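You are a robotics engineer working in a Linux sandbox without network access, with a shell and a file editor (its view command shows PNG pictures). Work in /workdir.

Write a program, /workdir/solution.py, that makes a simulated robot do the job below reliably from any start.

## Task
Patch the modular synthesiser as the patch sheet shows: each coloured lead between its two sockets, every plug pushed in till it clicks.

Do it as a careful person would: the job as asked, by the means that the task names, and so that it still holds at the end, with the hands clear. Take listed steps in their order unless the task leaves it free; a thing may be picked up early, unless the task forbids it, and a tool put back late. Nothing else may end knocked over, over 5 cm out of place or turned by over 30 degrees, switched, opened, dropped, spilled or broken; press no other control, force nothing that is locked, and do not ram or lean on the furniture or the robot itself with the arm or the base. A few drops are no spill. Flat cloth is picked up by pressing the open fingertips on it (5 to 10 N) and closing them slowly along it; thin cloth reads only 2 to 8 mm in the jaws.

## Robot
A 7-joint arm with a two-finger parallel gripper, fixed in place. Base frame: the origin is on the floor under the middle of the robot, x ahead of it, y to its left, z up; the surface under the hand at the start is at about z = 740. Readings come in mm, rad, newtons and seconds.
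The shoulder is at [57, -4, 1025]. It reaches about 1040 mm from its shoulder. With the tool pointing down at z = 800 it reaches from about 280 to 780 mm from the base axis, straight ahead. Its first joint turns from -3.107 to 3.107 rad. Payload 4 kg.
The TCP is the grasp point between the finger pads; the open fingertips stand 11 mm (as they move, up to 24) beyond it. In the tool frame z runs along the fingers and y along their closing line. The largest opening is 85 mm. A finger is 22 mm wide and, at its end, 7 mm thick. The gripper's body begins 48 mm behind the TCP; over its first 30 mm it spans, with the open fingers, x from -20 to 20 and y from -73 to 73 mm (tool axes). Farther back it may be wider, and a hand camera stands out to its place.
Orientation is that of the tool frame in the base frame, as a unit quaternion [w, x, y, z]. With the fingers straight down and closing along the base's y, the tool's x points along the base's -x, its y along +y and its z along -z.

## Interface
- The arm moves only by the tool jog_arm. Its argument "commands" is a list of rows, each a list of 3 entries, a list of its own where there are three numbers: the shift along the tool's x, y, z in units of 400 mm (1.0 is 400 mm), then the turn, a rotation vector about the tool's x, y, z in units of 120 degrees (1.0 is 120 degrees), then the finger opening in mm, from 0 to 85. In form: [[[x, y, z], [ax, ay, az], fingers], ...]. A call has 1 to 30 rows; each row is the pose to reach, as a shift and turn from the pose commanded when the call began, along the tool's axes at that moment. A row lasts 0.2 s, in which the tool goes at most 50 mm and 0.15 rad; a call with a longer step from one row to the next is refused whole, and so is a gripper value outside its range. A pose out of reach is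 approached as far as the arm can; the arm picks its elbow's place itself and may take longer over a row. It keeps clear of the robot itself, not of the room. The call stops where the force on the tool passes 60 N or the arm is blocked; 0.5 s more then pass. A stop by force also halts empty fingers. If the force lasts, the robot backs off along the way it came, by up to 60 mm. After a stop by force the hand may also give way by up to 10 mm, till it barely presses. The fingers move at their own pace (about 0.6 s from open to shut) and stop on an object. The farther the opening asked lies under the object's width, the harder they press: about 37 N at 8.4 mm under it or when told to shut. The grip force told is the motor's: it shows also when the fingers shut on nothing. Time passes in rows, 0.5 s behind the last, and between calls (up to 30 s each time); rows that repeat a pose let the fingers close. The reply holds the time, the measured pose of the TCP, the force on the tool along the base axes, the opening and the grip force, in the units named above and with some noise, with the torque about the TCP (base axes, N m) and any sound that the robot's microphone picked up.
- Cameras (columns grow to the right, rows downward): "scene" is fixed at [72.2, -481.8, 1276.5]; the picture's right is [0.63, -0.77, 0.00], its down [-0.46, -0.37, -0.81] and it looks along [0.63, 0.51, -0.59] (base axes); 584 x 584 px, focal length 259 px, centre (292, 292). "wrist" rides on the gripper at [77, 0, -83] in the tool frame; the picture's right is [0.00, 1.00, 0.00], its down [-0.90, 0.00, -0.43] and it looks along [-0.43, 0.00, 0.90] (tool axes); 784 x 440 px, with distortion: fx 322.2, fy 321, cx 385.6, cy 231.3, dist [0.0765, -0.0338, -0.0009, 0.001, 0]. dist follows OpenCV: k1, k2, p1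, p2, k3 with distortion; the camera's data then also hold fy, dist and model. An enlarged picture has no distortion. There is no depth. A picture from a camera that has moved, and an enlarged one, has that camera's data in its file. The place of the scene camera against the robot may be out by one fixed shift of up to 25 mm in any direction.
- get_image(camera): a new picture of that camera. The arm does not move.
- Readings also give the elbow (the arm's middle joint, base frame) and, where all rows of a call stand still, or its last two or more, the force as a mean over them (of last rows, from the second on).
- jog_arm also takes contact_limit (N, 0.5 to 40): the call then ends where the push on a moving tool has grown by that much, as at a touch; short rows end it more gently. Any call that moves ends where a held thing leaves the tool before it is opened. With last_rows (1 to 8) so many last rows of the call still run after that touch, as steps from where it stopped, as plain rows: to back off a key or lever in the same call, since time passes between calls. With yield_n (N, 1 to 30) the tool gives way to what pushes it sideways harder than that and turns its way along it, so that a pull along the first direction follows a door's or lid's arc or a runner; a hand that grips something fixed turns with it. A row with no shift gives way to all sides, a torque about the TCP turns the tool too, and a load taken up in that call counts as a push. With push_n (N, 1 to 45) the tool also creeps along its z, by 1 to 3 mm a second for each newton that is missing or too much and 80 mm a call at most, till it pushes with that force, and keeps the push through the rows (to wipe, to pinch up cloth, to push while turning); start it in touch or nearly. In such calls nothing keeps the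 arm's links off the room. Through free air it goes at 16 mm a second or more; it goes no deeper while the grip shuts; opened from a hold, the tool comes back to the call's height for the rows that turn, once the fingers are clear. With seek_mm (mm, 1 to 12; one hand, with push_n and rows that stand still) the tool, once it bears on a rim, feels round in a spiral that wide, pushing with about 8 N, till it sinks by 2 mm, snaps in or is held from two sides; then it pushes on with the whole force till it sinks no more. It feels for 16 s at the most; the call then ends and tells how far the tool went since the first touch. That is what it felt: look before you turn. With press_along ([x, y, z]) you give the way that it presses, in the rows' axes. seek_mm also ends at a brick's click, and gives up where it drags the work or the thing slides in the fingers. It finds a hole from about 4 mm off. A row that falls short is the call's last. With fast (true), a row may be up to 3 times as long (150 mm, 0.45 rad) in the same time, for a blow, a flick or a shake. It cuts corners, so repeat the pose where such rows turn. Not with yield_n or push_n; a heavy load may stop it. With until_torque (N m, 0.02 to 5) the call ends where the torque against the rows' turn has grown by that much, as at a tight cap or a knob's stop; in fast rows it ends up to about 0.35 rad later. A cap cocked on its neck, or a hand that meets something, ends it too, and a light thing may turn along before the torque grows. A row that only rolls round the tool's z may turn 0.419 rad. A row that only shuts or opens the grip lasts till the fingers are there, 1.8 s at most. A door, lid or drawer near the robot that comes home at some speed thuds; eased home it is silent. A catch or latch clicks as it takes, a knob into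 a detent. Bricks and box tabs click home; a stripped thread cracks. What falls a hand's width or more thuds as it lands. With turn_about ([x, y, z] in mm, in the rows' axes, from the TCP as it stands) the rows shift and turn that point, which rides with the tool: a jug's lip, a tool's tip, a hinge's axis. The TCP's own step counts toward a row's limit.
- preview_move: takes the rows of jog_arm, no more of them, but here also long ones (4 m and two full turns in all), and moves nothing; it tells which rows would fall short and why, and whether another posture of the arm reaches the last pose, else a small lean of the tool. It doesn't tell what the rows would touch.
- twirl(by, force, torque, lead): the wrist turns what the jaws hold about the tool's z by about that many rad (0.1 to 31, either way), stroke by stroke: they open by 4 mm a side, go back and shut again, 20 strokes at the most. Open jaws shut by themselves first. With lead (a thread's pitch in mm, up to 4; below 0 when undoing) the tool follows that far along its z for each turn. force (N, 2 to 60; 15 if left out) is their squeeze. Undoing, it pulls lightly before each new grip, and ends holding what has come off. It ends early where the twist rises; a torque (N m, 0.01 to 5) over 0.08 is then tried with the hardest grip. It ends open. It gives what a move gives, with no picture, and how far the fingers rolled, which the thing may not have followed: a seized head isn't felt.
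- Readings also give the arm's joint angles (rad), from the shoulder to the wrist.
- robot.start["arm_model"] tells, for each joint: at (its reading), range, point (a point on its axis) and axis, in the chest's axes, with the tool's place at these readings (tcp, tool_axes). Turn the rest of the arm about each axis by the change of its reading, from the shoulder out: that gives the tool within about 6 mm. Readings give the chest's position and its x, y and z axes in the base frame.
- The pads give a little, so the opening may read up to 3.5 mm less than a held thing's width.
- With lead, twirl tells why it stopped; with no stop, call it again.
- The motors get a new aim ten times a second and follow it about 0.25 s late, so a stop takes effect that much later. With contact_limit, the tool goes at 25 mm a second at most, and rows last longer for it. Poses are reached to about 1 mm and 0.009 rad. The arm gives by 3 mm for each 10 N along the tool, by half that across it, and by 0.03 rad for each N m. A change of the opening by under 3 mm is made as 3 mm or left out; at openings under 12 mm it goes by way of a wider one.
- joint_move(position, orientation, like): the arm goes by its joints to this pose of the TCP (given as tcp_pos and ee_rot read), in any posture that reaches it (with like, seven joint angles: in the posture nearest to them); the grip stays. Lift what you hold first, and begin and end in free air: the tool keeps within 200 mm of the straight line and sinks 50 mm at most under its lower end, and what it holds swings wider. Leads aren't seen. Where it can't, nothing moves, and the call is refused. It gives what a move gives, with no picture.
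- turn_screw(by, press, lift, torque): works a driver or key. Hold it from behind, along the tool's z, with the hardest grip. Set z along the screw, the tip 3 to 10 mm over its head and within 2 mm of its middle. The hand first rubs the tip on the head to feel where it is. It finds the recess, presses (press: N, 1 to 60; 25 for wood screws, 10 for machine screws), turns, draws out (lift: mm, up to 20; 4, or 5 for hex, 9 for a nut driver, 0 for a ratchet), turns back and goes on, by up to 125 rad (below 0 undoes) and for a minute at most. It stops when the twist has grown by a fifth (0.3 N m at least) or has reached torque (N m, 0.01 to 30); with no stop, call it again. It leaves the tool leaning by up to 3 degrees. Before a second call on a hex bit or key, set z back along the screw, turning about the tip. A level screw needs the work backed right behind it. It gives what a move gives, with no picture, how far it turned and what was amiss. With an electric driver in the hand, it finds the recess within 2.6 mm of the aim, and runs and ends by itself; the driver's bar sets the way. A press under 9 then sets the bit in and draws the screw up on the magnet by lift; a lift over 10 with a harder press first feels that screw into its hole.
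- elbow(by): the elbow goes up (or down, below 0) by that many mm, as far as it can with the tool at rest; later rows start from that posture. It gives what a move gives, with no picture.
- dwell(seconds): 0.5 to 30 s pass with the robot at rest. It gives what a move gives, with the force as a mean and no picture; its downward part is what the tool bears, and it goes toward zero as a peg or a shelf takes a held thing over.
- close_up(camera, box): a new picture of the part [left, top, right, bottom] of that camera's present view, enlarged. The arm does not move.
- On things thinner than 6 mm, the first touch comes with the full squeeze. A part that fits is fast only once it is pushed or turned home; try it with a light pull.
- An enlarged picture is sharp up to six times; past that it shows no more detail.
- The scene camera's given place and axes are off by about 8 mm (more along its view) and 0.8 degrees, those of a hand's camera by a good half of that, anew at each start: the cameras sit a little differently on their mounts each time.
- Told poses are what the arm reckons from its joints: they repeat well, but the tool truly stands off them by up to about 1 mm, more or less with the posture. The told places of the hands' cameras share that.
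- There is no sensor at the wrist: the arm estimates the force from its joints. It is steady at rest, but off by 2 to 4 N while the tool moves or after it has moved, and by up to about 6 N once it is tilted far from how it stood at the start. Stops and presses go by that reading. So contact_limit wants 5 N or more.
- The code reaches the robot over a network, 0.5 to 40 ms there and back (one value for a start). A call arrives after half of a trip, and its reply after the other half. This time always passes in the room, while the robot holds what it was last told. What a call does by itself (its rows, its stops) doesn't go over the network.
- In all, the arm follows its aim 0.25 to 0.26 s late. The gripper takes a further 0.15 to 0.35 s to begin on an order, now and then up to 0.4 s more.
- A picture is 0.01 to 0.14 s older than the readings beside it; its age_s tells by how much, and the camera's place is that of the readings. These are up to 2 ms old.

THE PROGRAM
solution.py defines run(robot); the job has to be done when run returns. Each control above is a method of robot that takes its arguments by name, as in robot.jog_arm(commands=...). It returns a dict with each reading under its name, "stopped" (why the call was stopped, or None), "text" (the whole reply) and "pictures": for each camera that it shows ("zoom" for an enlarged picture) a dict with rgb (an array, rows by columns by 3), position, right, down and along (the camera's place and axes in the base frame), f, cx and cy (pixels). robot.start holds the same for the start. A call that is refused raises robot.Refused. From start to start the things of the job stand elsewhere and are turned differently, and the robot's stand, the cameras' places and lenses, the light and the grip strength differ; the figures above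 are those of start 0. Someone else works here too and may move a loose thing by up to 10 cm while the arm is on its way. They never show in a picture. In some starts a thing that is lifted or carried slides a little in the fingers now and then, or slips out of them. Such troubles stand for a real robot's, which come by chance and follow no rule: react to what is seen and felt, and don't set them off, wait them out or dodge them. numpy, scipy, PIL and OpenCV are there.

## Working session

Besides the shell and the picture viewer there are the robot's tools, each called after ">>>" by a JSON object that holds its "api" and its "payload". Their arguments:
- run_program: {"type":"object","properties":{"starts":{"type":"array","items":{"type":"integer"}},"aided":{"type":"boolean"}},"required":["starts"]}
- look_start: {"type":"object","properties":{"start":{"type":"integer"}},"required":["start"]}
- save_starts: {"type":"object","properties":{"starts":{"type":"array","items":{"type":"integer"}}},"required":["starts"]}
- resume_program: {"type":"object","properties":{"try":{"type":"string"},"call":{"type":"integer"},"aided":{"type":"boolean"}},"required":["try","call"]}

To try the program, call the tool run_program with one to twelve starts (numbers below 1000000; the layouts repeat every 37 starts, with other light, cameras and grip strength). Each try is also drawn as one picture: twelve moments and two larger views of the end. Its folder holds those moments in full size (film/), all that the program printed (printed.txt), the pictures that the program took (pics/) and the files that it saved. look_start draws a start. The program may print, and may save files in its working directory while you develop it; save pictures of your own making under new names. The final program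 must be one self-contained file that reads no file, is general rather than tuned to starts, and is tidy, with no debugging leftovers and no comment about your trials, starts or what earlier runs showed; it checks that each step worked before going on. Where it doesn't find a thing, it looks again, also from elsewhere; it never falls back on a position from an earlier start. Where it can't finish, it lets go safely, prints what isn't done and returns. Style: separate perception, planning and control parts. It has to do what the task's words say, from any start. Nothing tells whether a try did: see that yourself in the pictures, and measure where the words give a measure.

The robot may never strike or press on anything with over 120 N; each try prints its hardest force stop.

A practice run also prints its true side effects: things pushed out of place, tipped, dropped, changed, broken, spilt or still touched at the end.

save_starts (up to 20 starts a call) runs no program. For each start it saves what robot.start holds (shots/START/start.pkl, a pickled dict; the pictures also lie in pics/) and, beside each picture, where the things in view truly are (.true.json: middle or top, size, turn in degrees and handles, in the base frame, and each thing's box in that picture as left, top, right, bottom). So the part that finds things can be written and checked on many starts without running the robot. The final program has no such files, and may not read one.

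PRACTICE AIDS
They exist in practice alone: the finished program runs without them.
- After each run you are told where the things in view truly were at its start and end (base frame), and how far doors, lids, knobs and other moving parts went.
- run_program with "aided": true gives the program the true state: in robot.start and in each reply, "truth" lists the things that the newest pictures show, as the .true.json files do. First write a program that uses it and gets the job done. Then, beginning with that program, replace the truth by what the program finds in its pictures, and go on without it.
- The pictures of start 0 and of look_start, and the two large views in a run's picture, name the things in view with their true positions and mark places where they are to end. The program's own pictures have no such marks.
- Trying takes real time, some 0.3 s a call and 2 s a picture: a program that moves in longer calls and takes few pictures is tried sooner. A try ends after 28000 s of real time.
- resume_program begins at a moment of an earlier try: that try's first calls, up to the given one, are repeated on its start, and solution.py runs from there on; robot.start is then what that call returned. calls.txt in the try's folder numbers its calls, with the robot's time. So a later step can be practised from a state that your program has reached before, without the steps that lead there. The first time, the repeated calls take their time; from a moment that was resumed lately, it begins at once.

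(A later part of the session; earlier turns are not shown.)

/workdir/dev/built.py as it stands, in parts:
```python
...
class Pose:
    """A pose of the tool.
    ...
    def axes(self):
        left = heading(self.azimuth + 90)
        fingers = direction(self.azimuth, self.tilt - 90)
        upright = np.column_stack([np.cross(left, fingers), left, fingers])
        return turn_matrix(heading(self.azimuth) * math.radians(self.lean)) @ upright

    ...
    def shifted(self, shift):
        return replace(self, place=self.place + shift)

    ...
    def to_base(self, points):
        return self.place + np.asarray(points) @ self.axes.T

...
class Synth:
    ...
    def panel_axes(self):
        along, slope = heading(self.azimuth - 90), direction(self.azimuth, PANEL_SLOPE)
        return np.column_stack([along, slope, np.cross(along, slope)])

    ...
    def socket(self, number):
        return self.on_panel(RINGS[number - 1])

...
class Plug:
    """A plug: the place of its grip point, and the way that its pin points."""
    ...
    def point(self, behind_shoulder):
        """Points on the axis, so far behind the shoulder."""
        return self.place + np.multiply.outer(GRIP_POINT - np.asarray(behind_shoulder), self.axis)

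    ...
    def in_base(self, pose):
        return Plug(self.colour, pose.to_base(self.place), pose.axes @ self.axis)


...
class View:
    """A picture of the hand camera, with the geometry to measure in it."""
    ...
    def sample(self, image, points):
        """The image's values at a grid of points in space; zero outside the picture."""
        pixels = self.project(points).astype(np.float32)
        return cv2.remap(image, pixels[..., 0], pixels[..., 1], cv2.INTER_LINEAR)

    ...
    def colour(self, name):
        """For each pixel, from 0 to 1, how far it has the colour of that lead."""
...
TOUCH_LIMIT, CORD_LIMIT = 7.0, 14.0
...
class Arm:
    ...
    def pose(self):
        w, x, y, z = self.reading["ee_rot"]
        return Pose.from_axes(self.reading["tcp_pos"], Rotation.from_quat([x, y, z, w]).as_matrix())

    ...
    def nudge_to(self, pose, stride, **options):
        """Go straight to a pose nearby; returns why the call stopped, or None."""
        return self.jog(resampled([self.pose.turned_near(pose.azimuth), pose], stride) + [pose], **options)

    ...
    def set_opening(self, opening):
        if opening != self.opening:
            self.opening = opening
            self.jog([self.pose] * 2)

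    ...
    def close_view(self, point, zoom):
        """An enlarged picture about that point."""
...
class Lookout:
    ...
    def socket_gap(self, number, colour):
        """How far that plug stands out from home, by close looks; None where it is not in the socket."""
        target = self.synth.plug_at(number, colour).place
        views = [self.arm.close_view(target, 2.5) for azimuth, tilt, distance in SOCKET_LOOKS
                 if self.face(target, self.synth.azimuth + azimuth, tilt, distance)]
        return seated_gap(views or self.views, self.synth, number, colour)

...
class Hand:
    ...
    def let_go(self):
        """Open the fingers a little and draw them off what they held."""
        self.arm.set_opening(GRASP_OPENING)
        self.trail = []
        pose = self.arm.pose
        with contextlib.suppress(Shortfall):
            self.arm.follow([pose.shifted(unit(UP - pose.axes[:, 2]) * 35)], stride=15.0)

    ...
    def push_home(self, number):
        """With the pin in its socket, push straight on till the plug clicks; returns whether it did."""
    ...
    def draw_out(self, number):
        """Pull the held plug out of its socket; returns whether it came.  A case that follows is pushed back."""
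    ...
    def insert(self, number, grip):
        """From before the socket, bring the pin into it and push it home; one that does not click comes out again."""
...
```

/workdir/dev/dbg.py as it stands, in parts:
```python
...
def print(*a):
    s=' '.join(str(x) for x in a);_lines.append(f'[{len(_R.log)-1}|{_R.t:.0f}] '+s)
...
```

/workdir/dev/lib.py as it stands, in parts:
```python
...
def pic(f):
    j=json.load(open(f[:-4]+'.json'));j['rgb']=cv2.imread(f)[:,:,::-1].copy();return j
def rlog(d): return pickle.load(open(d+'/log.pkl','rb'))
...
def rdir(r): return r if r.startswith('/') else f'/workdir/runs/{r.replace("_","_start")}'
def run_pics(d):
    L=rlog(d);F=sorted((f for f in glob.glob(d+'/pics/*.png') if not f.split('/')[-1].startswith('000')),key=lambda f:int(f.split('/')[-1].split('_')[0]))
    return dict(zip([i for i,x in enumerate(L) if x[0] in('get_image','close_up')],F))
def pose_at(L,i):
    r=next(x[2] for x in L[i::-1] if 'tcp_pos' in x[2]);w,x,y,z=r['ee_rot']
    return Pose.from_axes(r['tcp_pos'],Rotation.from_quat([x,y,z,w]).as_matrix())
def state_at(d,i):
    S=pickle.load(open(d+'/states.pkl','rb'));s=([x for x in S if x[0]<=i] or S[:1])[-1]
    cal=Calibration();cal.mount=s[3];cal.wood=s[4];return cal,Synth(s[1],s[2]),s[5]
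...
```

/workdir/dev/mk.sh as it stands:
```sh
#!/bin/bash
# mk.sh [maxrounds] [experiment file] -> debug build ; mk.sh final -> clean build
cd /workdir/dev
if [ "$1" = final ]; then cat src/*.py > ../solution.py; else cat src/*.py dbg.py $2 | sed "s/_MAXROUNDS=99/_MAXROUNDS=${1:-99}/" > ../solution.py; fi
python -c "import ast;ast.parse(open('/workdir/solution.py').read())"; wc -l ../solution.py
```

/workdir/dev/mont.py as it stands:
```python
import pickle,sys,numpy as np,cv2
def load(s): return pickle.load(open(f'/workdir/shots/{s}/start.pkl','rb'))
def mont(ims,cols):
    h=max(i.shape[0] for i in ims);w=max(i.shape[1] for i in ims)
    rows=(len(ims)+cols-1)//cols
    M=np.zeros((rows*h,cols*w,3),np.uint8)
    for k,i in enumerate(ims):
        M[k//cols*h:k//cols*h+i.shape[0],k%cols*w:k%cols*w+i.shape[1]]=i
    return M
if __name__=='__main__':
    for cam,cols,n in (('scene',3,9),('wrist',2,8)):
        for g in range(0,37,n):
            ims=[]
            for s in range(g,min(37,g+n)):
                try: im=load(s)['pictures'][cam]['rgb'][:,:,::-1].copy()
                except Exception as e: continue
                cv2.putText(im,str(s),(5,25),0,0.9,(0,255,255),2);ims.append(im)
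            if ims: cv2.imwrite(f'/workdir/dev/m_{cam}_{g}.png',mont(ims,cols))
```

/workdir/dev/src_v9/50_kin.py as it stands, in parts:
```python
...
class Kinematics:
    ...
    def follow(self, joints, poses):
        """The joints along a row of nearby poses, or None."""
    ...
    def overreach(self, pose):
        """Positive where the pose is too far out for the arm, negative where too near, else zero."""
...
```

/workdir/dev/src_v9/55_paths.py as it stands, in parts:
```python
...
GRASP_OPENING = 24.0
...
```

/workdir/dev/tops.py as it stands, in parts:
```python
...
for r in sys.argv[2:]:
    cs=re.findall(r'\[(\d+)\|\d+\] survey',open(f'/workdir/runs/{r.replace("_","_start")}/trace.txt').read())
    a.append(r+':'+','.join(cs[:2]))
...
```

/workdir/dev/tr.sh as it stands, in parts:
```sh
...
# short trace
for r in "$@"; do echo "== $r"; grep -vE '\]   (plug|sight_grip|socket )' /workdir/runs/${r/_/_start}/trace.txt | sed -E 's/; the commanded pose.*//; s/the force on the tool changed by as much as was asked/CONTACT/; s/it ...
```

View /workdir/dev/o.png

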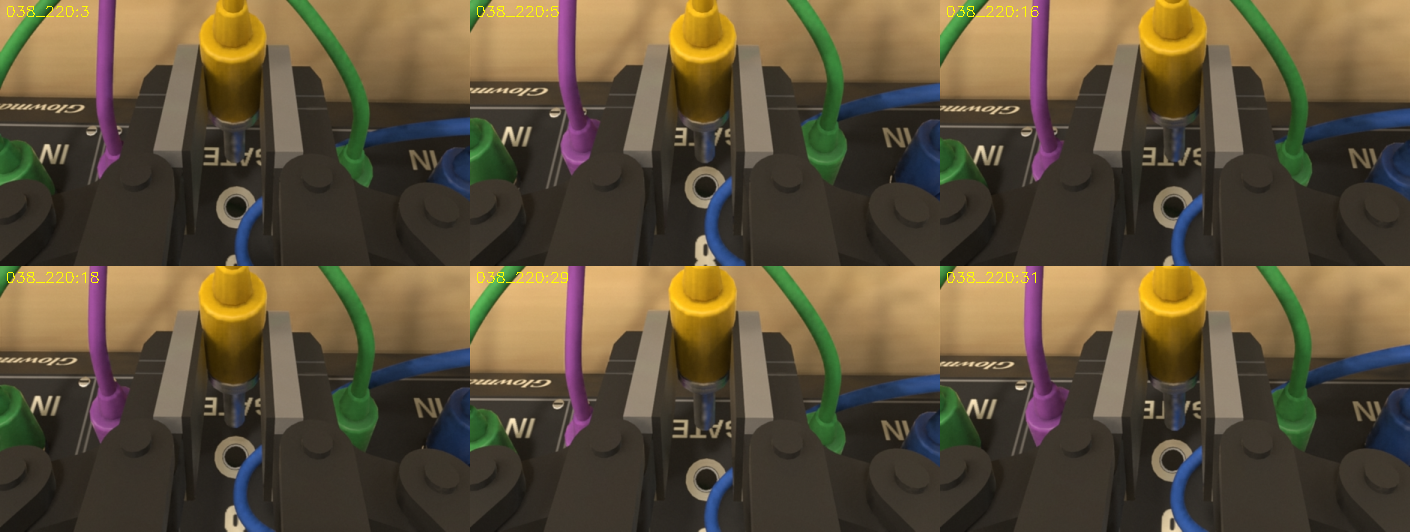

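```bash
cd /workdir/dev && cat > t2.py <<'E'
from lib import *
import re
from multiprocessing import Pool
def one(d):
    out=[]
    try: L=rlog(d);P=run_pics(d)
    except Exception: return out
    mk=None;g=None
    lines=open(d+'/trace.txt').read().splitlines();ev={}
    for l in lines:
        m=re.match(r'\[(\d+)\|\d+\] make (\w+)@.*-> (\S+) (park\S+)',l)
        if m: mk=(m[2],m[3],m[4]=='parkNone')
        m=re.match(r'\[(\d+)\|\d+\]   sight_grip \[(.*)\] th(\S+)',l)
        if m: ev[int(m[1])]=(mk,np.array(m[2].split(),float),float(m[3]))
    for i,x in enumerate(L):
        if 'seek_mm' in x[1]:
            ks=[k for k in ev if i-5<k<i]
            if not ks: continue
            k=max(ks);mk,p,th=ev[k];v=View(pic(P[k]),state_at(d,k)[0]);pose=pose_at(L,k)
            pl=Plug(mk[0],p,np.array([-math.cos(math.radians(th)),0,math.sin(math.radians(th))])).in_base(pose)
            side=pose.axes[:,1]
            def cover(st,off): return np.array([v.sample(v.colour(mk[0]),(pl.point(st)+side*o)[None])[0] for o in off])
            pin=cover(np.arange(-34,-2,1.),(-5,5)).min(axis=0).sum()
            body=cover(np.arange(-10,60,1.),(-15,15)).min(axis=0).sum()
            out.append((d[-12:].replace('start',''),k,*mk,round(float(pin),1),round(float(body),1)))
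    return out
R=sum(Pool(6).map(one,sorted(glob.glob('/workdir/runs/03[0-5]_*'))),[])
print(len(R),sum(r[4] for r in R))
for r in R:
    if r[5]>1 or r[6]>1: print(*r)
E
python t2.py
```

```text
369 186
030_151 67 blue 4 False 2.0 0.0
030_151 92 blue 6 True 2.4 0.0
033_163 95 blue 6 True 1.2 0.0
033_163 192 red 5 False 1.6 0.0
033_163 258 purple 9 False 1.8 0.0
033_188 63 blue 4 False 1.6 0.0
033_188 88 blue 6 True 1.5 0.0
033_188 120 green 7 False 2.6 0.0
033_188 145 green 10 True 2.7 0.0
033_188 178 red 5 False 2.6 0.0
033_188 207 red 1 True 2.8 0.0
033_188 247 yellow 8 False 2.7 0.0
033_188 279 yellow 2 True 1.1 0.0
033_188 342 purple 9 False 2.1 0.0
033_188 368 purple 11 True 1.6 0.0
033_209 238 blue 4 False 1.6 0.0
034_219 239 red 1 True 6.1 0.0
034_219 330 yellow 2 True 1.6 0.0
034_220 152 green 7 True 1.9 0.0
034_221 201 green 10 True 1.8 0.0
034_221 289 purple 11 True 2.1 0.0
034_223 523 green 10 False 12.0 0.0
034_226 99 blue 4 False 1.2 0.0
034_226 213 purple 9 False 2.1 0.0
034_226 238 purple 11 True 1.5 0.0
034_226 328 yellow 2 True 1.5 0.0
034_236 137 red 1 True 0.7 10.5
035_167 77 blue 4 False 1.4 0.0
035_167 246 red 1 True 2.2 0.0
035_220 125 blue 6 True 6.5 0.0
035_220 463 yellow 8 True 1.9 0.0
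035_220 515 yellow 8 True 2.0 0.0
035_220 575 yellow 8 True 1.4 0.0
035_220 635 yellow 8 True 1.9 0.0
035_220 687 yellow 8 True 1.7 0.0
035_220 743 yellow 8 True 1.8 0.0
035_220 791 yellow 8 True 1.7 0.0
035_220 847 yellow 8 True 1.7 0.0
035_223 158 green 10 True 1.8 0.0
035_223 227 red 1 True 3.5 0.0
035_241 77 blue 4 False 1.5 0.0
035_241 249 red 1 True 2.8 0.0
035_262 62 blue 4 False 2.6 0.0
035_262 88 blue 6 True 3.7 0.0
035_262 120 green 7 False 3.8 0.0
035_262 145 green 10 True 3.3 0.0
035_262 209 red 5 False 4.2 0.0
035_262 277 red 1 True 3.2 0.0
035_262 313 yellow 8 False 3.2 0.0
035_262 338 yellow 2 True 3.0 0.0
035_262 401 purple 9 False 5.3 0.0
035_262 426 purple 11 True 2.9 0.0
035_273 150 red 1 True 0.3 7.2
035_273 439 green 10 True 2.7 0.0
035_273 647 purple 9 False 1.5 0.0
035_278 246 red 1 True 1.6 0.0
035_278 309 yellow 2 True 1.3 0.0
035_315 250 red 1 True 2.2 0.0
```

```bash
cd /workdir/dev && grep -n "^def \|^class \|    def " src/55_paths.py src/50_kin.py | cut -c1-150; sed -n '/^def clears_things/,/^def clear_path/p;/^def cheek_approach/,/^def hop_corners/p' src/55_paths.py; cat > x_b.py <<'E'
lo.search_synth=_ss
N=list(hand.entered)[0]
def comb(number,tilt=10):
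    synth,held=lo.synth,arm.pose
    slope=synth.panel_axes[:,1]
    for way in (-1,1):
        p=Pose(np.zeros(3),held.azimuth,tilt);start=p.shifted(synth.socket(number)-p.to_base((-11,0,23))-slope*way*5+synth.inward)
        print('reach',arm.kinematics.overreach(start))
        arm.set_opening(20)
        arm.follow([start.shifted(-synth.inward*11)],stride=15)
        arm.nudge_to(start,2.0,contact_limit=5)
        print('landed',((arm.pose.place-start.place)@synth.panel_axes).round(1),round(arm.force,1));arm.close_view(synth.socket(number),2.5)
        arm.set_opening(30)
        arm.nudge_to(arm.pose.shifted(slope*way*25),5.0,contact_limit=CORD_LIMIT)
        print('swept',((arm.pose.place-start.place)@synth.panel_axes).round(1),round(arm.force,1));arm.close_view(synth.socket(number),2.5)
        arm.nudge_to(arm.pose.shifted(-synth.inward*10),10)
    arm.set_opening(GRASP_OPENING)
    arm.follow([held],stride=15);arm.close_view(synth.socket(number),2.5);arm.set_opening(0.0);print('w',arm.width)
comb(N)
print('home',hand.push_home(N))
hand.let_go();lo.socket_gap(N,hand.entered[N])
E
python mkres.py 035_220 409 "{8:'yellow'}" "()" x_b.py
```

```text
src/55_paths.py:26:def viewpoint(target, azimuth, tilt, distance):
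src/55_paths.py:32:def reachable_viewpoint(kinematics, desk_z, target, azimuth, tilt, distance):
src/55_paths.py:44:def grasp_pose(plug, tilt, flipped, desk_z, lean=0.0):
src/55_paths.py:55:def holding(grip, goal):
src/55_paths.py:65:def inserting_pose(kinematics, synth, grip, number, gap):
src/55_paths.py:77:def overhead(kinematics, pose, desk_z):
src/55_paths.py:82:def close_looks(kinematics, grasp, synth):
src/55_paths.py:89:def ways_in(kinematics, grasp, synth):
src/55_paths.py:96:def finger_ways(grasp, desk_z):
src/55_paths.py:104:class Move:
src/55_paths.py:122:    def grasp(self, desk_z):
src/55_paths.py:125:    def stages(self, synth, kinematics, start, grip):
src/55_paths.py:127:        def raised(pose, height):
src/55_paths.py:130:        def aloft(spot, clearance):
src/55_paths.py:161:def hanging_route(synth, first, last):
src/55_paths.py:170:def fine_path(kinematics, start, corners, stride):
src/55_paths.py:175:def clear_path(synth, path):
src/55_paths.py:179:def easiest_posture(kinematics, postures, path):
src/55_paths.py:190:def rehearsed(move, synth, kinematics):
src/55_paths.py:208:def approach_from_above(kinematics, desk_z, poses):
src/55_paths.py:217:def cheek_grasps(synth, side, station):
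src/55_paths.py:229:def hop_corners(synth, side, grasp, goal):
src/55_paths.py:237:def cheek_approach(kinematics, synth, side, station, goal):
src/50_kin.py:13:def block_corners(xs, ys, zs):
src/50_kin.py:18:def hand_outline(opening):
src/50_kin.py:34:def needs_flip(first, last):
src/50_kin.py:38:class Kinematics:
src/50_kin.py:41:    def __init__(self, start):
src/50_kin.py:54:    def forward(self, joints):
src/50_kin.py:65:    def step(self, joints, pose):
src/50_kin.py:72:    def _swung(self, joints, pose, angle):
src/50_kin.py:78:    def _solve(self, joints, pose):
src/50_kin.py:95:    def _damped(jacobian, error):
src/50_kin.py:98:    def clearances(self, joints):
src/50_kin.py:107:    def clear_of_itself(self, joints):
src/50_kin.py:110:    def follow(self, joints, poses):
src/50_kin.py:119:    def postures(self, pose):
src/50_kin.py:132:    def _plain_postures(self, pose):
src/50_kin.py:144:    def _flipped(self, joints, pose, side):
src/50_kin.py:155:    def waypoints(self, first, last):
src/50_kin.py:157:        def raised(joints, bearing, shoulder, bend):
src/50_kin.py:166:    def strain(self, joints):
src/50_kin.py:172:    def eased(self, joints, pose):
src/50_kin.py:181:    def bearing(self, point):
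src/50_kin.py:184:    def overreach(self, pose):
src/50_kin.py:197:    def leaning_out(self, pose):
src/50_kin.py:203:    def within_reach(self, pose):
src/50_kin.py:221:def clears_things(pose, opening, synth, margin=3.0):
src/50_kin.py:229:def row_count(first, second, stride):
src/50_kin.py:237:def resampled(corners, stride):
src/50_kin.py:247:def smoothed(start, poses, length):
def cheek_approach(kinematics, synth, side, station, goal):
    """A grasp of that cheek with which the arm can take the case to the goal, and the way to it; or None.

    A straight wrist cannot follow a turn about every axis, so a grasp with a bent one is preferred.
    """
    options = []
    for grasp in cheek_grasps(synth, side, station):
        poses = [grasp.shifted(-synth.inward * 30), grasp, *hop_corners(synth, side, grasp, goal)]
        way = approach_from_above(kinematics, synth.desk_z, poses)
        if way:
            track = kinematics.follow(way[1], fine_path(kinematics, way[0], poses, 40))
            if min(abs(joints[5]) for joints in track[-4:]) > 0.4:
                return grasp, way
            options.append((grasp, way))
    return next(iter(options), None)
2726 ../solution.py
```

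>>> {"api": "resume_program", "payload": {"try": "035_start220", "call": 409, "aided": true}}

```text
start 220: the program ran to its end; ended at 1336 s after 31 calls; force stops 0; side effects: none; picture: runs/039_start220/film.png
truly, at the start (base frame, mm): red synthesiser lead middle [436.0, -273.0, 743.0]; red synthesiser plug middle [333.0, -213.0, 747.0], turned -109.0 degrees; red synthesiser plug middle [318.0, -256.0, 747.0], turned -109.0 degrees; yellow synthesiser lead middle [537.0, 415.0, 743.0]; yellow synthesiser plug middle [405.0, 444.0, 747.0], turned -93.0 degrees; yellow synthesiser plug middle [403.0, 398.0, 747.0], turned -93.0 degrees; blue synthesiser lead middle [312.0, 65.0, 743.0]; blue synthesiser plug middle [305.0, -56.0, 747.0], turned 8.0 degrees; blue synthesiser plug middle [351.0, -49.0, 747.0], turned 8.0 degrees; green synthesiser lead middle [435.0, 266.0, 743.0]; green synthesiser plug middle [315.0, 280.0, 747.0], turned -86.0 degrees; green synthesiser plug middle [319.0, 234.0, 747.0], turned -86.0 degrees; purple synthesiser lead middle [484.0, -447.0, 743.0]; purple synthesiser plug middle [363.0, -445.0, 747.0], turned -80.0 degrees; purple synthesiser plug middle [371.0, -491.0, 747.0], turned -80.0 degrees; modular synthesiser middle [499.0, -10.0, 804.0], turned -97.0 degrees
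truly, at the end (base frame, mm): red synthesiser lead middle [358.0, 129.0, 830.0]; red synthesiser plug middle [457.0, 194.0, 800.0], turned 30.0 degrees; red synthesiser plug middle [436.0, 52.0, 803.0], turned 81.0 degrees; yellow synthesiser lead middle [339.0, 70.0, 826.0]; yellow synthesiser plug middle [453.0, 158.0, 800.0], turned 85.0 degrees; yellow synthesiser plug middle [423.0, -55.0, 802.0], turned 113.0 degrees; blue synthesiser lead middle [421.0, 12.0, 813.0]; blue synthesiser plug middle [435.0, 16.0, 800.0], turned 61.0 degrees; blue synthesiser plug middle [444.0, 87.0, 800.0], turned 83.0 degrees; green synthesiser lead middle [330.0, -63.0, 817.0]; green synthesiser plug middle [431.0, -20.0, 800.0], turned 58.0 degrees; green synthesiser plug middle [418.0, -127.0, 800.0], turned 83.0 degrees; purple synthesiser lead middle [307.0, -108.0, 831.0]; purple synthesiser plug middle [406.0, -162.0, 805.0], turned 53.0 degrees; purple synthesiser plug middle [422.0, -92.0, 800.0], turned 88.0 degrees; modular synthesiser middle [500.0, -10.0, 804.0], turned -97.0 degrees
[31|1336] Patched: red 1 to 5, yellow 2 to 8, blue 4 to 6, green 7 to 10, purple 9 to 11 | setbacks 0 | real 103
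```

```bash
cd /workdir/dev && cut -c1-160 ../runs/039*/trace.txt; rm -f o.png; python - <<'E'
from lib import *
P=run_pics(rdir('039_220'));cv2.imwrite('o.png',mont([cv2.resize(cv2.imread(f),None,fx=.6,fy=.6) for f in P.values()],3))
E
```

```text
[0|0] reach 0
[3|1293]    ~ jog_arm stopped in row 6: the force on the tool changed by as much as was asked; the commanded pose now lies on the row's line, as far along as th
[3|1293] landed [ 0.3 -0.   0.4] 1.0
[6|1296]    ~ jog_arm stopped in row 7: the force on the tool changed by as much as was asked; the commanded pose now lies on the row's line, as far along as th
[6|1296] swept [ -0.5 -17.2   0.8] 3.5
[8|1298] reach 0
[11|1302]    ~ jog_arm stopped in row 7: the force on the tool changed by as much as was asked; the commanded pose now lies on the row's line, as far along as t
[11|1302] landed [-0.1  0.4  1.5] 0.9
[14|1305] swept [ 0.1 24.9  1.6] 3.5
[20|1311] w 14.3
[20|1311] push_home 8
[23|1318] home False
[31|1336]   socket_gap 8 yellow 3.1
[31|1336] Patched: red 1 to 5, yellow 2 to 8, blue 4 to 6, green 7 to 10, purple 9 to 11
```

View /workdir/dev/o.png

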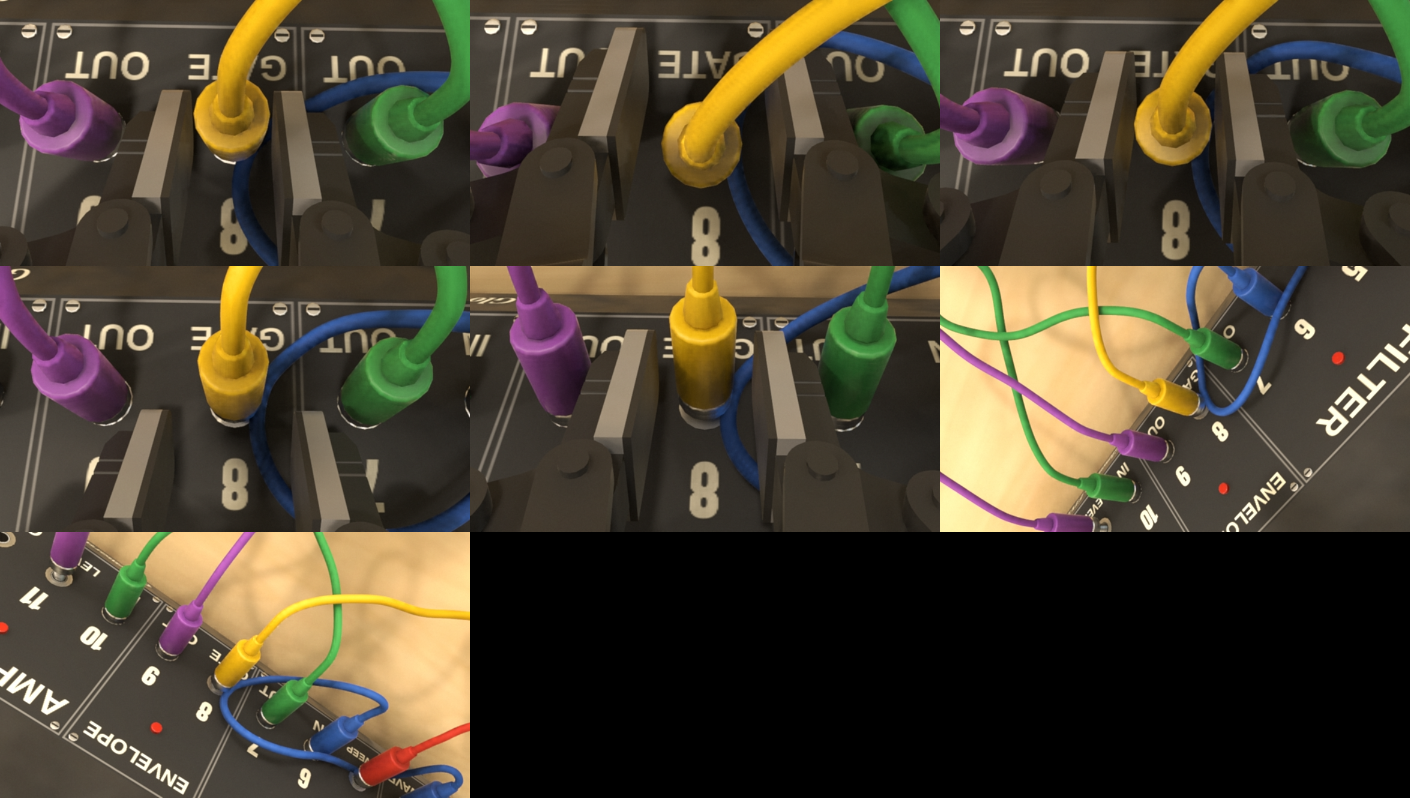

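```bash
cd /workdir/dev && grep -E "^\[(22[6-9]|23[0-7])\|" ../runs/034_start236/trace.txt | cut -c1-100; cat > x_b.py <<'E'
lo.search_synth=_ss
N,C=list(hand.entered.items())[0]
print('F',arm.force,hand.draw_out(N),arm.force)
hand.hindered.add(N)
grip=Plug(C,np.array([4.5,0,19.3]),np.array([-math.cos(math.radians(18.4)),0,math.sin(math.radians(18.4))]))
try: hand.insert(N,grip)
except Setback as e: print('SB',e)
print(hand.clicked)
E
python mkres.py 035_273 156 "{1:'red'}" "()" x_b.py
```

```text
[227|660]   sight_grip [ 3.3 -0.5 21. ] th18.6
[227|660]   socket [-1.2  0.9 -0. ]
[229|661]   sight_grip [ 3.6 -0.8 20.6] th18.7
[229|661]   socket [-0.9  0.7 -0. ]
[231|670]    ~ jog_arm the tool went since the first touch: [12.3, 10.9, -13.1] | stopped in row 10:
[232|672] push_home 2
[236|681]    ~ jog_arm stopped in row 4: the force on the tool changed by as much as was asked; the 
[236|681]   draw_out False
2726 ../solution.py
```

>>> {"api": "resume_program", "payload": {"try": "035_start273", "call": 156, "aided": true}}

```text
start 273: the program ran to its end; ended at 460 s after 5 calls; force stops 0; side effects: synth red a is still touched; synth red lead is still touched; picture: runs/040_start273/film.png
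truly, at the start (base frame, mm): red synthesiser lead middle [432.0, 294.0, 743.0]; red synthesiser plug middle [337.0, 221.0, 747.0], turned -41.0 degrees; red synthesiser plug middle [372.0, 191.0, 747.0], turned -41.0 degrees; yellow synthesiser lead middle [40.0, 786.0, 743.0]; yellow synthesiser plug middle [-86.0, 736.0, 747.0], turned -59.0 degrees; yellow synthesiser plug middle [-62.0, 697.0, 747.0], turned -59.0 degrees; blue synthesiser lead middle [156.0, 403.0, 743.0]; blue synthesiser plug middle [247.0, 324.0, 747.0], turned 60.0 degrees; blue synthesiser plug middle [270.0, 363.0, 747.0], turned 60.0 degrees; green synthesiser lead middle [202.0, 710.0, 743.0]; green synthesiser plug middle [83.0, 690.0, 747.0], turned -70.0 degrees; green synthesiser plug middle [99.0, 647.0, 747.0], turned -70.0 degrees; purple synthesiser lead middle [634.0, 294.0, 743.0]; purple synthesiser plug middle [591.0, 181.0, 747.0], turned -10.0 degrees; purple synthesiser plug middle [636.0, 173.0, 747.0], turned -10.0 degrees; modular synthesiser middle [330.0, 484.0, 804.0], turned -43.0 degrees
truly, at the end (base frame, mm): red synthesiser lead middle [100.0, 516.0, 829.0]; red synthesiser plug middle [101.0, 569.0, 803.0], turned 123.0 degrees; red synthesiser plug middle [203.0, 467.0, 800.0], turned 132.0 degrees; yellow synthesiser lead middle [40.0, 786.0, 743.0]; yellow synthesiser plug middle [-86.0, 736.0, 747.0], turned -59.0 degrees; yellow synthesiser plug middle [-62.0, 697.0, 747.0], turned -59.0 degrees; blue synthesiser lead middle [141.0, 382.0, 806.0]; blue synthesiser plug middle [228.0, 441.0, 800.0], turned 142.0 degrees; blue synthesiser plug middle [178.0, 493.0, 800.0], turned 161.0 degrees; green synthesiser lead middle [201.0, 712.0, 743.0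]; green synthesiser plug middle [83.0, 690.0, 747.0], turned -70.0 degrees; green synthesiser plug middle [99.0, 649.0, 749.0], turned -69.0 degrees; purple synthesiser lead middle [634.0, 294.0, 743.0]; purple synthesiser plug middle [591.0, 181.0, 747.0], turned -10.0 degrees; purple synthesiser plug middle [636.0, 173.0, 747.0], turned -10.0 degrees; modular synthesiser middle [289.0, 474.0, 804.0], turned -46.0 degrees
[5|460] Patched: red 1 to 5, yellow 2 to 8, blue 4 to 6, green 7 to 10, purple 9 to 11 | setbacks 0 | real 27
```

```bash
cd /workdir/dev && cut -c1-130 ../runs/040*/trace.txt; python mkres.py 034_236 235 "{2:'yellow'}" "()" x_b.py
```

```text
[2|457]   draw_out False
[2|457] F 5.592852581643825 False 17.487709970147606
[3|457]   sight_grip [16.1  1.1 13.8] th18.7
[4|457]   socket None
[5|460]    ~ jog_arm stopped in row 2: the force on the tool changed by as much as was asked; the commanded pose now lies on the r
[5|460] SB stopped in row 2: the force on the tool changed by as much as was asked
[5|460] set()
[5|460] Patched: red 1 to 5, yellow 2 to 8, blue 4 to 6, green 7 to 10, purple 9 to 11
2726 ../solution.py
```

>>> {"api": "resume_program", "payload": {"try": "034_start236", "call": 235, "aided": true}}

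```text
start 236: the program ran to its end; ended at 717 s after 15 calls; force stops 0; side effects: synth yellow b is still touched; picture: runs/041_start236/film.png
truly, at the start (base frame, mm): red synthesiser lead middle [432.0, 294.0, 743.0]; red synthesiser plug middle [337.0, 221.0, 747.0], turned -41.0 degrees; red synthesiser plug middle [372.0, 191.0, 747.0], turned -41.0 degrees; yellow synthesiser lead middle [40.0, 786.0, 743.0]; yellow synthesiser plug middle [-86.0, 736.0, 747.0], turned -59.0 degrees; yellow synthesiser plug middle [-62.0, 697.0, 747.0], turned -59.0 degrees; blue synthesiser lead middle [156.0, 403.0, 743.0]; blue synthesiser plug middle [247.0, 324.0, 747.0], turned 60.0 degrees; blue synthesiser plug middle [270.0, 363.0, 747.0], turned 60.0 degrees; green synthesiser lead middle [202.0, 710.0, 743.0]; green synthesiser plug middle [83.0, 690.0, 747.0], turned -70.0 degrees; green synthesiser plug middle [99.0, 647.0, 747.0], turned -70.0 degrees; purple synthesiser lead middle [634.0, 294.0, 743.0]; purple synthesiser plug middle [591.0, 181.0, 747.0], turned -10.0 degrees; purple synthesiser plug middle [636.0, 173.0, 747.0], turned -10.0 degrees; modular synthesiser middle [330.0, 484.0, 804.0], turned -43.0 degrees
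truly, at the end (base frame, mm): red synthesiser lead middle [132.0, 555.0, 825.0]; red synthesiser plug middle [128.0, 600.0, 801.0], turned 94.0 degrees; red synthesiser plug middle [221.0, 490.0, 801.0], turned 129.0 degrees; yellow synthesiser lead middle [92.0, 431.0, 770.0]; yellow synthesiser plug middle [241.0, 326.0, 748.0], turned 66.0 degrees; yellow synthesiser plug middle [147.0, 569.0, 805.0], turned 139.0 degrees; blue synthesiser lead middle [140.0, 415.0, 829.0]; blue synthesiser plug middle [244.0, 462.0, 801.0], turned 130.0 degrees; blue synthesiser plug middle [198.0, 517.0, 800.0], turned 159.0 degrees; green synthesiser lead middle [167.0, 705.0, 743.0]; green synthesiser plug middle [39.0, 643.0, 747.0], turned -56.0 degrees; green synthesiser plug middle [99.0, 649.0, 748.0], turned -69.0 degrees; purple synthesiser lead middle [634.0, 294.0, 743.0]; purple synthesiser plug middle [591.0, 181.0, 747.0], turned -10.0 degrees; purple synthesiser plug middle [636.0, 173.0, 747.0], turned -10.0 degrees; modular synthesiser middle [307.0, 492.0, 804.0], turned -50.0 degrees
[15|717] Patched: red 1 to 5, yellow 2 to 8, blue 4 to 6, green 7 to 10, purple 9 to 11 | setbacks 0 | real 117
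```

```bash
cd /workdir/dev && cut -c1-130 ../runs/041*/trace.txt
```

```text
[2|683]   draw_out True
[2|683] F 5.612486080160912 True 1.1
[3|683]   sight_grip [10.3 -0.7 22.1] th17.8
[3|683]   socket [-1.1  2.6  0. ]
[5|685]   sight_grip [10.4 -0.8 22.1] th17.6
[5|685]   socket [-1.3  2.8  0. ]
[6|686] sweep 
[9|704]    ~ jog_arm the tool went since the first touch: [14.3, 11.7, -20.0] | stopped in row 10: it sank and bears again, or is 
[10|705] push_home 2
[15|717]   draw_out False
[15|717] set()
[15|717] Patched: red 1 to 5, yellow 2 to 8, blue 4 to 6, green 7 to 10, purple 9 to 11
```

```bash
cd /workdir/dev && cat > x_b.py <<'E'
lo.search_synth=_ss
N=list(hand.entered)[0]
def comb(number,tilt=10):
    synth,held=lo.synth,arm.pose
    slope=synth.panel_axes[:,1]
    for way in (-1,1):
        p=Pose(np.zeros(3),held.azimuth,tilt);start=p.shifted(synth.socket(number)-p.to_base((-11,0,23))-slope*way*5+synth.inward*2)
        print('reach',arm.kinematics.overreach(start))
        arm.set_opening(20)
        arm.follow([start.shifted(-synth.inward*12)],stride=15)
        arm.nudge_to(start,2.0,contact_limit=5)
        print('landed',((arm.pose.place-start.place)@synth.panel_axes).round(1),round(arm.force,1));arm.close_view(synth.socket(number),2.5)
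        arm.set_opening(26)
        arm.nudge_to(arm.pose.shifted(slope*way*22),5.0,contact_limit=CORD_LIMIT)
        print('swept',((arm.pose.place-start.place)@synth.panel_axes).round(1),round(arm.force,1));arm.close_view(synth.socket(number),2.5)
        arm.nudge_to(arm.pose.shifted(-synth.inward*15),10)
    arm.set_opening(GRASP_OPENING)
    arm.follow([held],stride=15);arm.close_view(synth.socket(number),2.5);arm.set_opening(0.0);print('w',arm.width)
arm.close_view(lo.synth.socket(N),2.5)
comb(N)
print('home',hand.push_home(N))
hand.let_go();lo.socket_gap(N,hand.entered[N])
E
python mkres.py 035_273 156 "{1:'red'}" "()" x_b.py
```

```text
2726 ../solution.py
```

>>> {"api": "resume_program", "payload": {"try": "035_start273", "call": 156, "aided": true}}

```text
start 273: the program ran to its end; ended at 483 s after 22 calls; force stops 0; side effects: none; picture: runs/042_start273/film.png
truly, at the start (base frame, mm): red synthesiser lead middle [432.0, 294.0, 743.0]; red synthesiser plug middle [337.0, 221.0, 747.0], turned -41.0 degrees; red synthesiser plug middle [372.0, 191.0, 747.0], turned -41.0 degrees; yellow synthesiser lead middle [40.0, 786.0, 743.0]; yellow synthesiser plug middle [-86.0, 736.0, 747.0], turned -59.0 degrees; yellow synthesiser plug middle [-62.0, 697.0, 747.0], turned -59.0 degrees; blue synthesiser lead middle [156.0, 403.0, 743.0]; blue synthesiser plug middle [247.0, 324.0, 747.0], turned 60.0 degrees; blue synthesiser plug middle [270.0, 363.0, 747.0], turned 60.0 degrees; green synthesiser lead middle [202.0, 710.0, 743.0]; green synthesiser plug middle [83.0, 690.0, 747.0], turned -70.0 degrees; green synthesiser plug middle [99.0, 647.0, 747.0], turned -70.0 degrees; purple synthesiser lead middle [634.0,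 294.0, 743.0]; purple synthesiser plug middle [591.0, 181.0, 747.0], turned -10.0 degrees; purple synthesiser plug middle [636.0, 173.0, 747.0], turned -10.0 degrees; modular synthesiser middle [330.0, 484.0, 804.0], turned -43.0 degrees
truly, at the end (base frame, mm): red synthesiser lead middle [109.0, 538.0, 828.0]; red synthesiser plug middle [121.0, 595.0, 802.0], turned 121.0 degrees; red synthesiser plug middle [215.0, 486.0, 800.0], turned 128.0 degrees; yellow synthesiser lead middle [40.0, 786.0, 743.0]; yellow synthesiser plug middle [-86.0, 736.0, 747.0], turned -59.0 degrees; yellow synthesiser plug middle [-62.0, 697.0, 747.0], turned -59.0 degrees; blue synthesiser lead middle [146.0, 405.0, 807.0]; blue synthesiser plug middle [192.0, 513.0, 800.0], turned 157.0 degrees; green synthesiser lead middle [201.0, 712.0, 743.0]; green synthesiser plug middle [83.0, 690.0, 747.0], turned -70.0 degrees; green synthesiser plug middle [99.0, 648.0, 748.0], turned -70.0 degrees; purple synthesiser lead middle [634.0, 294.0, 743.0]; purple synthesiser plug middle [591.0, 181.0, 747.0], turned -10.0 degrees; purple synthesiser plug middle [636.0, 173.0, 747.0], turned -10.0 degrees; modular synthesiser middle [301.0, 486.0, 804.0], turned -51.0 degrees
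[22|483] Stopped, as the arm fell short of a pose. Not done: red in socket 1, red in socket 5, yellow in socket 2, yellow in socket 8, blue in socket 4, blue in socket 6, green in socket 7, green in socket 10, purple in socket 9, purple in socket 11. | setbacks 0 | real 49
```

```bash
cd /workdir/dev && cut -c1-100 ../runs/042*/trace.txt; python mkres.py 034_236 235 "{2:'yellow'}" "()" x_b.py
```

```text
[1|0] reach 0
[4|458]    ~ jog_arm stopped in row 7: the force on the tool changed by as much as was asked; the co
[4|458] landed [ 0.5 -0.1  1.5] 2.3
[7|461] swept [ -0.2 -21.9   1.9] 3.4
[9|462] reach 0
[12|467] landed [-0.2  0.4  1.5] 3.9
[15|470] swept [ 1.7 18.3  1. ] 5.0
[22|483] Stopped, as the arm fell short of a pose. Not done: red in socket 1, red in socket 5, yello
2726 ../solution.py
```

>>> {"api": "resume_program", "payload": {"try": "034_start236", "call": 235, "aided": true}}

```text
start 236: the program ran to its end; ended at 728 s after 32 calls; force stops 0; side effects: none; picture: runs/043_start236/film.png
truly, at the start (base frame, mm): red synthesiser lead middle [432.0, 294.0, 743.0]; red synthesiser plug middle [337.0, 221.0, 747.0], turned -41.0 degrees; red synthesiser plug middle [372.0, 191.0, 747.0], turned -41.0 degrees; yellow synthesiser lead middle [40.0, 786.0, 743.0]; yellow synthesiser plug middle [-86.0, 736.0, 747.0], turned -59.0 degrees; yellow synthesiser plug middle [-62.0, 697.0, 747.0], turned -59.0 degrees; blue synthesiser lead middle [156.0, 403.0, 743.0]; blue synthesiser plug middle [247.0, 324.0, 747.0], turned 60.0 degrees; blue synthesiser plug middle [270.0, 363.0, 747.0], turned 60.0 degrees; green synthesiser lead middle [202.0, 710.0, 743.0]; green synthesiser plug middle [83.0, 690.0, 747.0],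 turned -70.0 degrees; green synthesiser plug middle [99.0, 647.0, 747.0], turned -70.0 degrees; purple synthesiser lead middle [634.0, 294.0, 743.0]; purple synthesiser plug middle [591.0, 181.0, 747.0], turned -10.0 degrees; purple synthesiser plug middle [636.0, 173.0, 747.0], turned -10.0 degrees; modular synthesiser middle [330.0, 484.0, 804.0], turned -43.0 degrees
truly, at the end (base frame, mm): red synthesiser lead middle [135.0, 554.0, 824.0]; red synthesiser plug middle [129.0, 600.0, 800.0], turned 94.0 degrees; red synthesiser plug middle [222.0, 490.0, 801.0], turned 129.0 degrees; yellow synthesiser lead middle [93.0, 431.0, 769.0]; yellow synthesiser plug middle [241.0, 326.0, 748.0], turned 66.0 degrees; yellow synthesiser plug middle [150.0, 571.0, 803.0], turned 139.0 degrees; blue synthesiser lead middle [141.0, 416.0, 828.0]; blue synthesiser plug middle [245.0, 463.0, 800.0], turned 130.0 degrees; blue synthesiser plug middle [199.0, 518.0, 800.0], turned 159.0 degrees; green synthesiser lead middle [167.0, 705.0, 743.0]; green synthesiser plug middle [39.0, 643.0, 747.0], turned -56.0 degrees; green synthesiser plug middle [99.0, 648.0, 748.0], turned -69.0 degrees; purple synthesiser lead middle [634.0, 294.0, 743.0]; purple synthesiser plug middle [591.0, 181.0, 747.0], turned -10.0 degrees; purple synthesiser plug middle [636.0, 173.0, 747.0], turned -10.0 degrees; modular synthesiser middle [308.0, 492.0, 804.0], turned -50.0 degrees
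[32|728] Patched: red 1 to 5, yellow 2 to 8, blue 4 to 6, green 7 to 10, purple 9 to 11 | setbacks 0 | real 91
```

```bash
cd /workdir/dev && cut -c1-100 ../runs/043*/trace.txt; rm -f o.png; python - <<'E'
from lib import *
F=[f for r in ('042_273','043_236') for f in list(run_pics(rdir(r)).values())[:8]];cv2.imwrite('o.png',mont([cv2.resize(cv2.imread(f),None,fx=.45,fy=.45,interpolation=cv2.INTER_AREA) for f in F],4))
E
```

```text
[1|0] reach 0
[4|685] landed [0.1 0.5 0.2] 1.3
[7|688] swept [  0.8 -18.8   0.2] 5.6
[9|689] reach 0
[12|694] landed [-0.1  0.2  0.7] 3.1
[15|697] swept [-0.2 21.7  0.5] 0.7
[21|702] w 14.3
[21|702] push_home 2
[24|710] home False
[32|728]   socket_gap 2 yellow -4.5
[32|728] Patched: red 1 to 5, yellow 2 to 8, blue 4 to 6, green 7 to 10, purple 9 to 11
```

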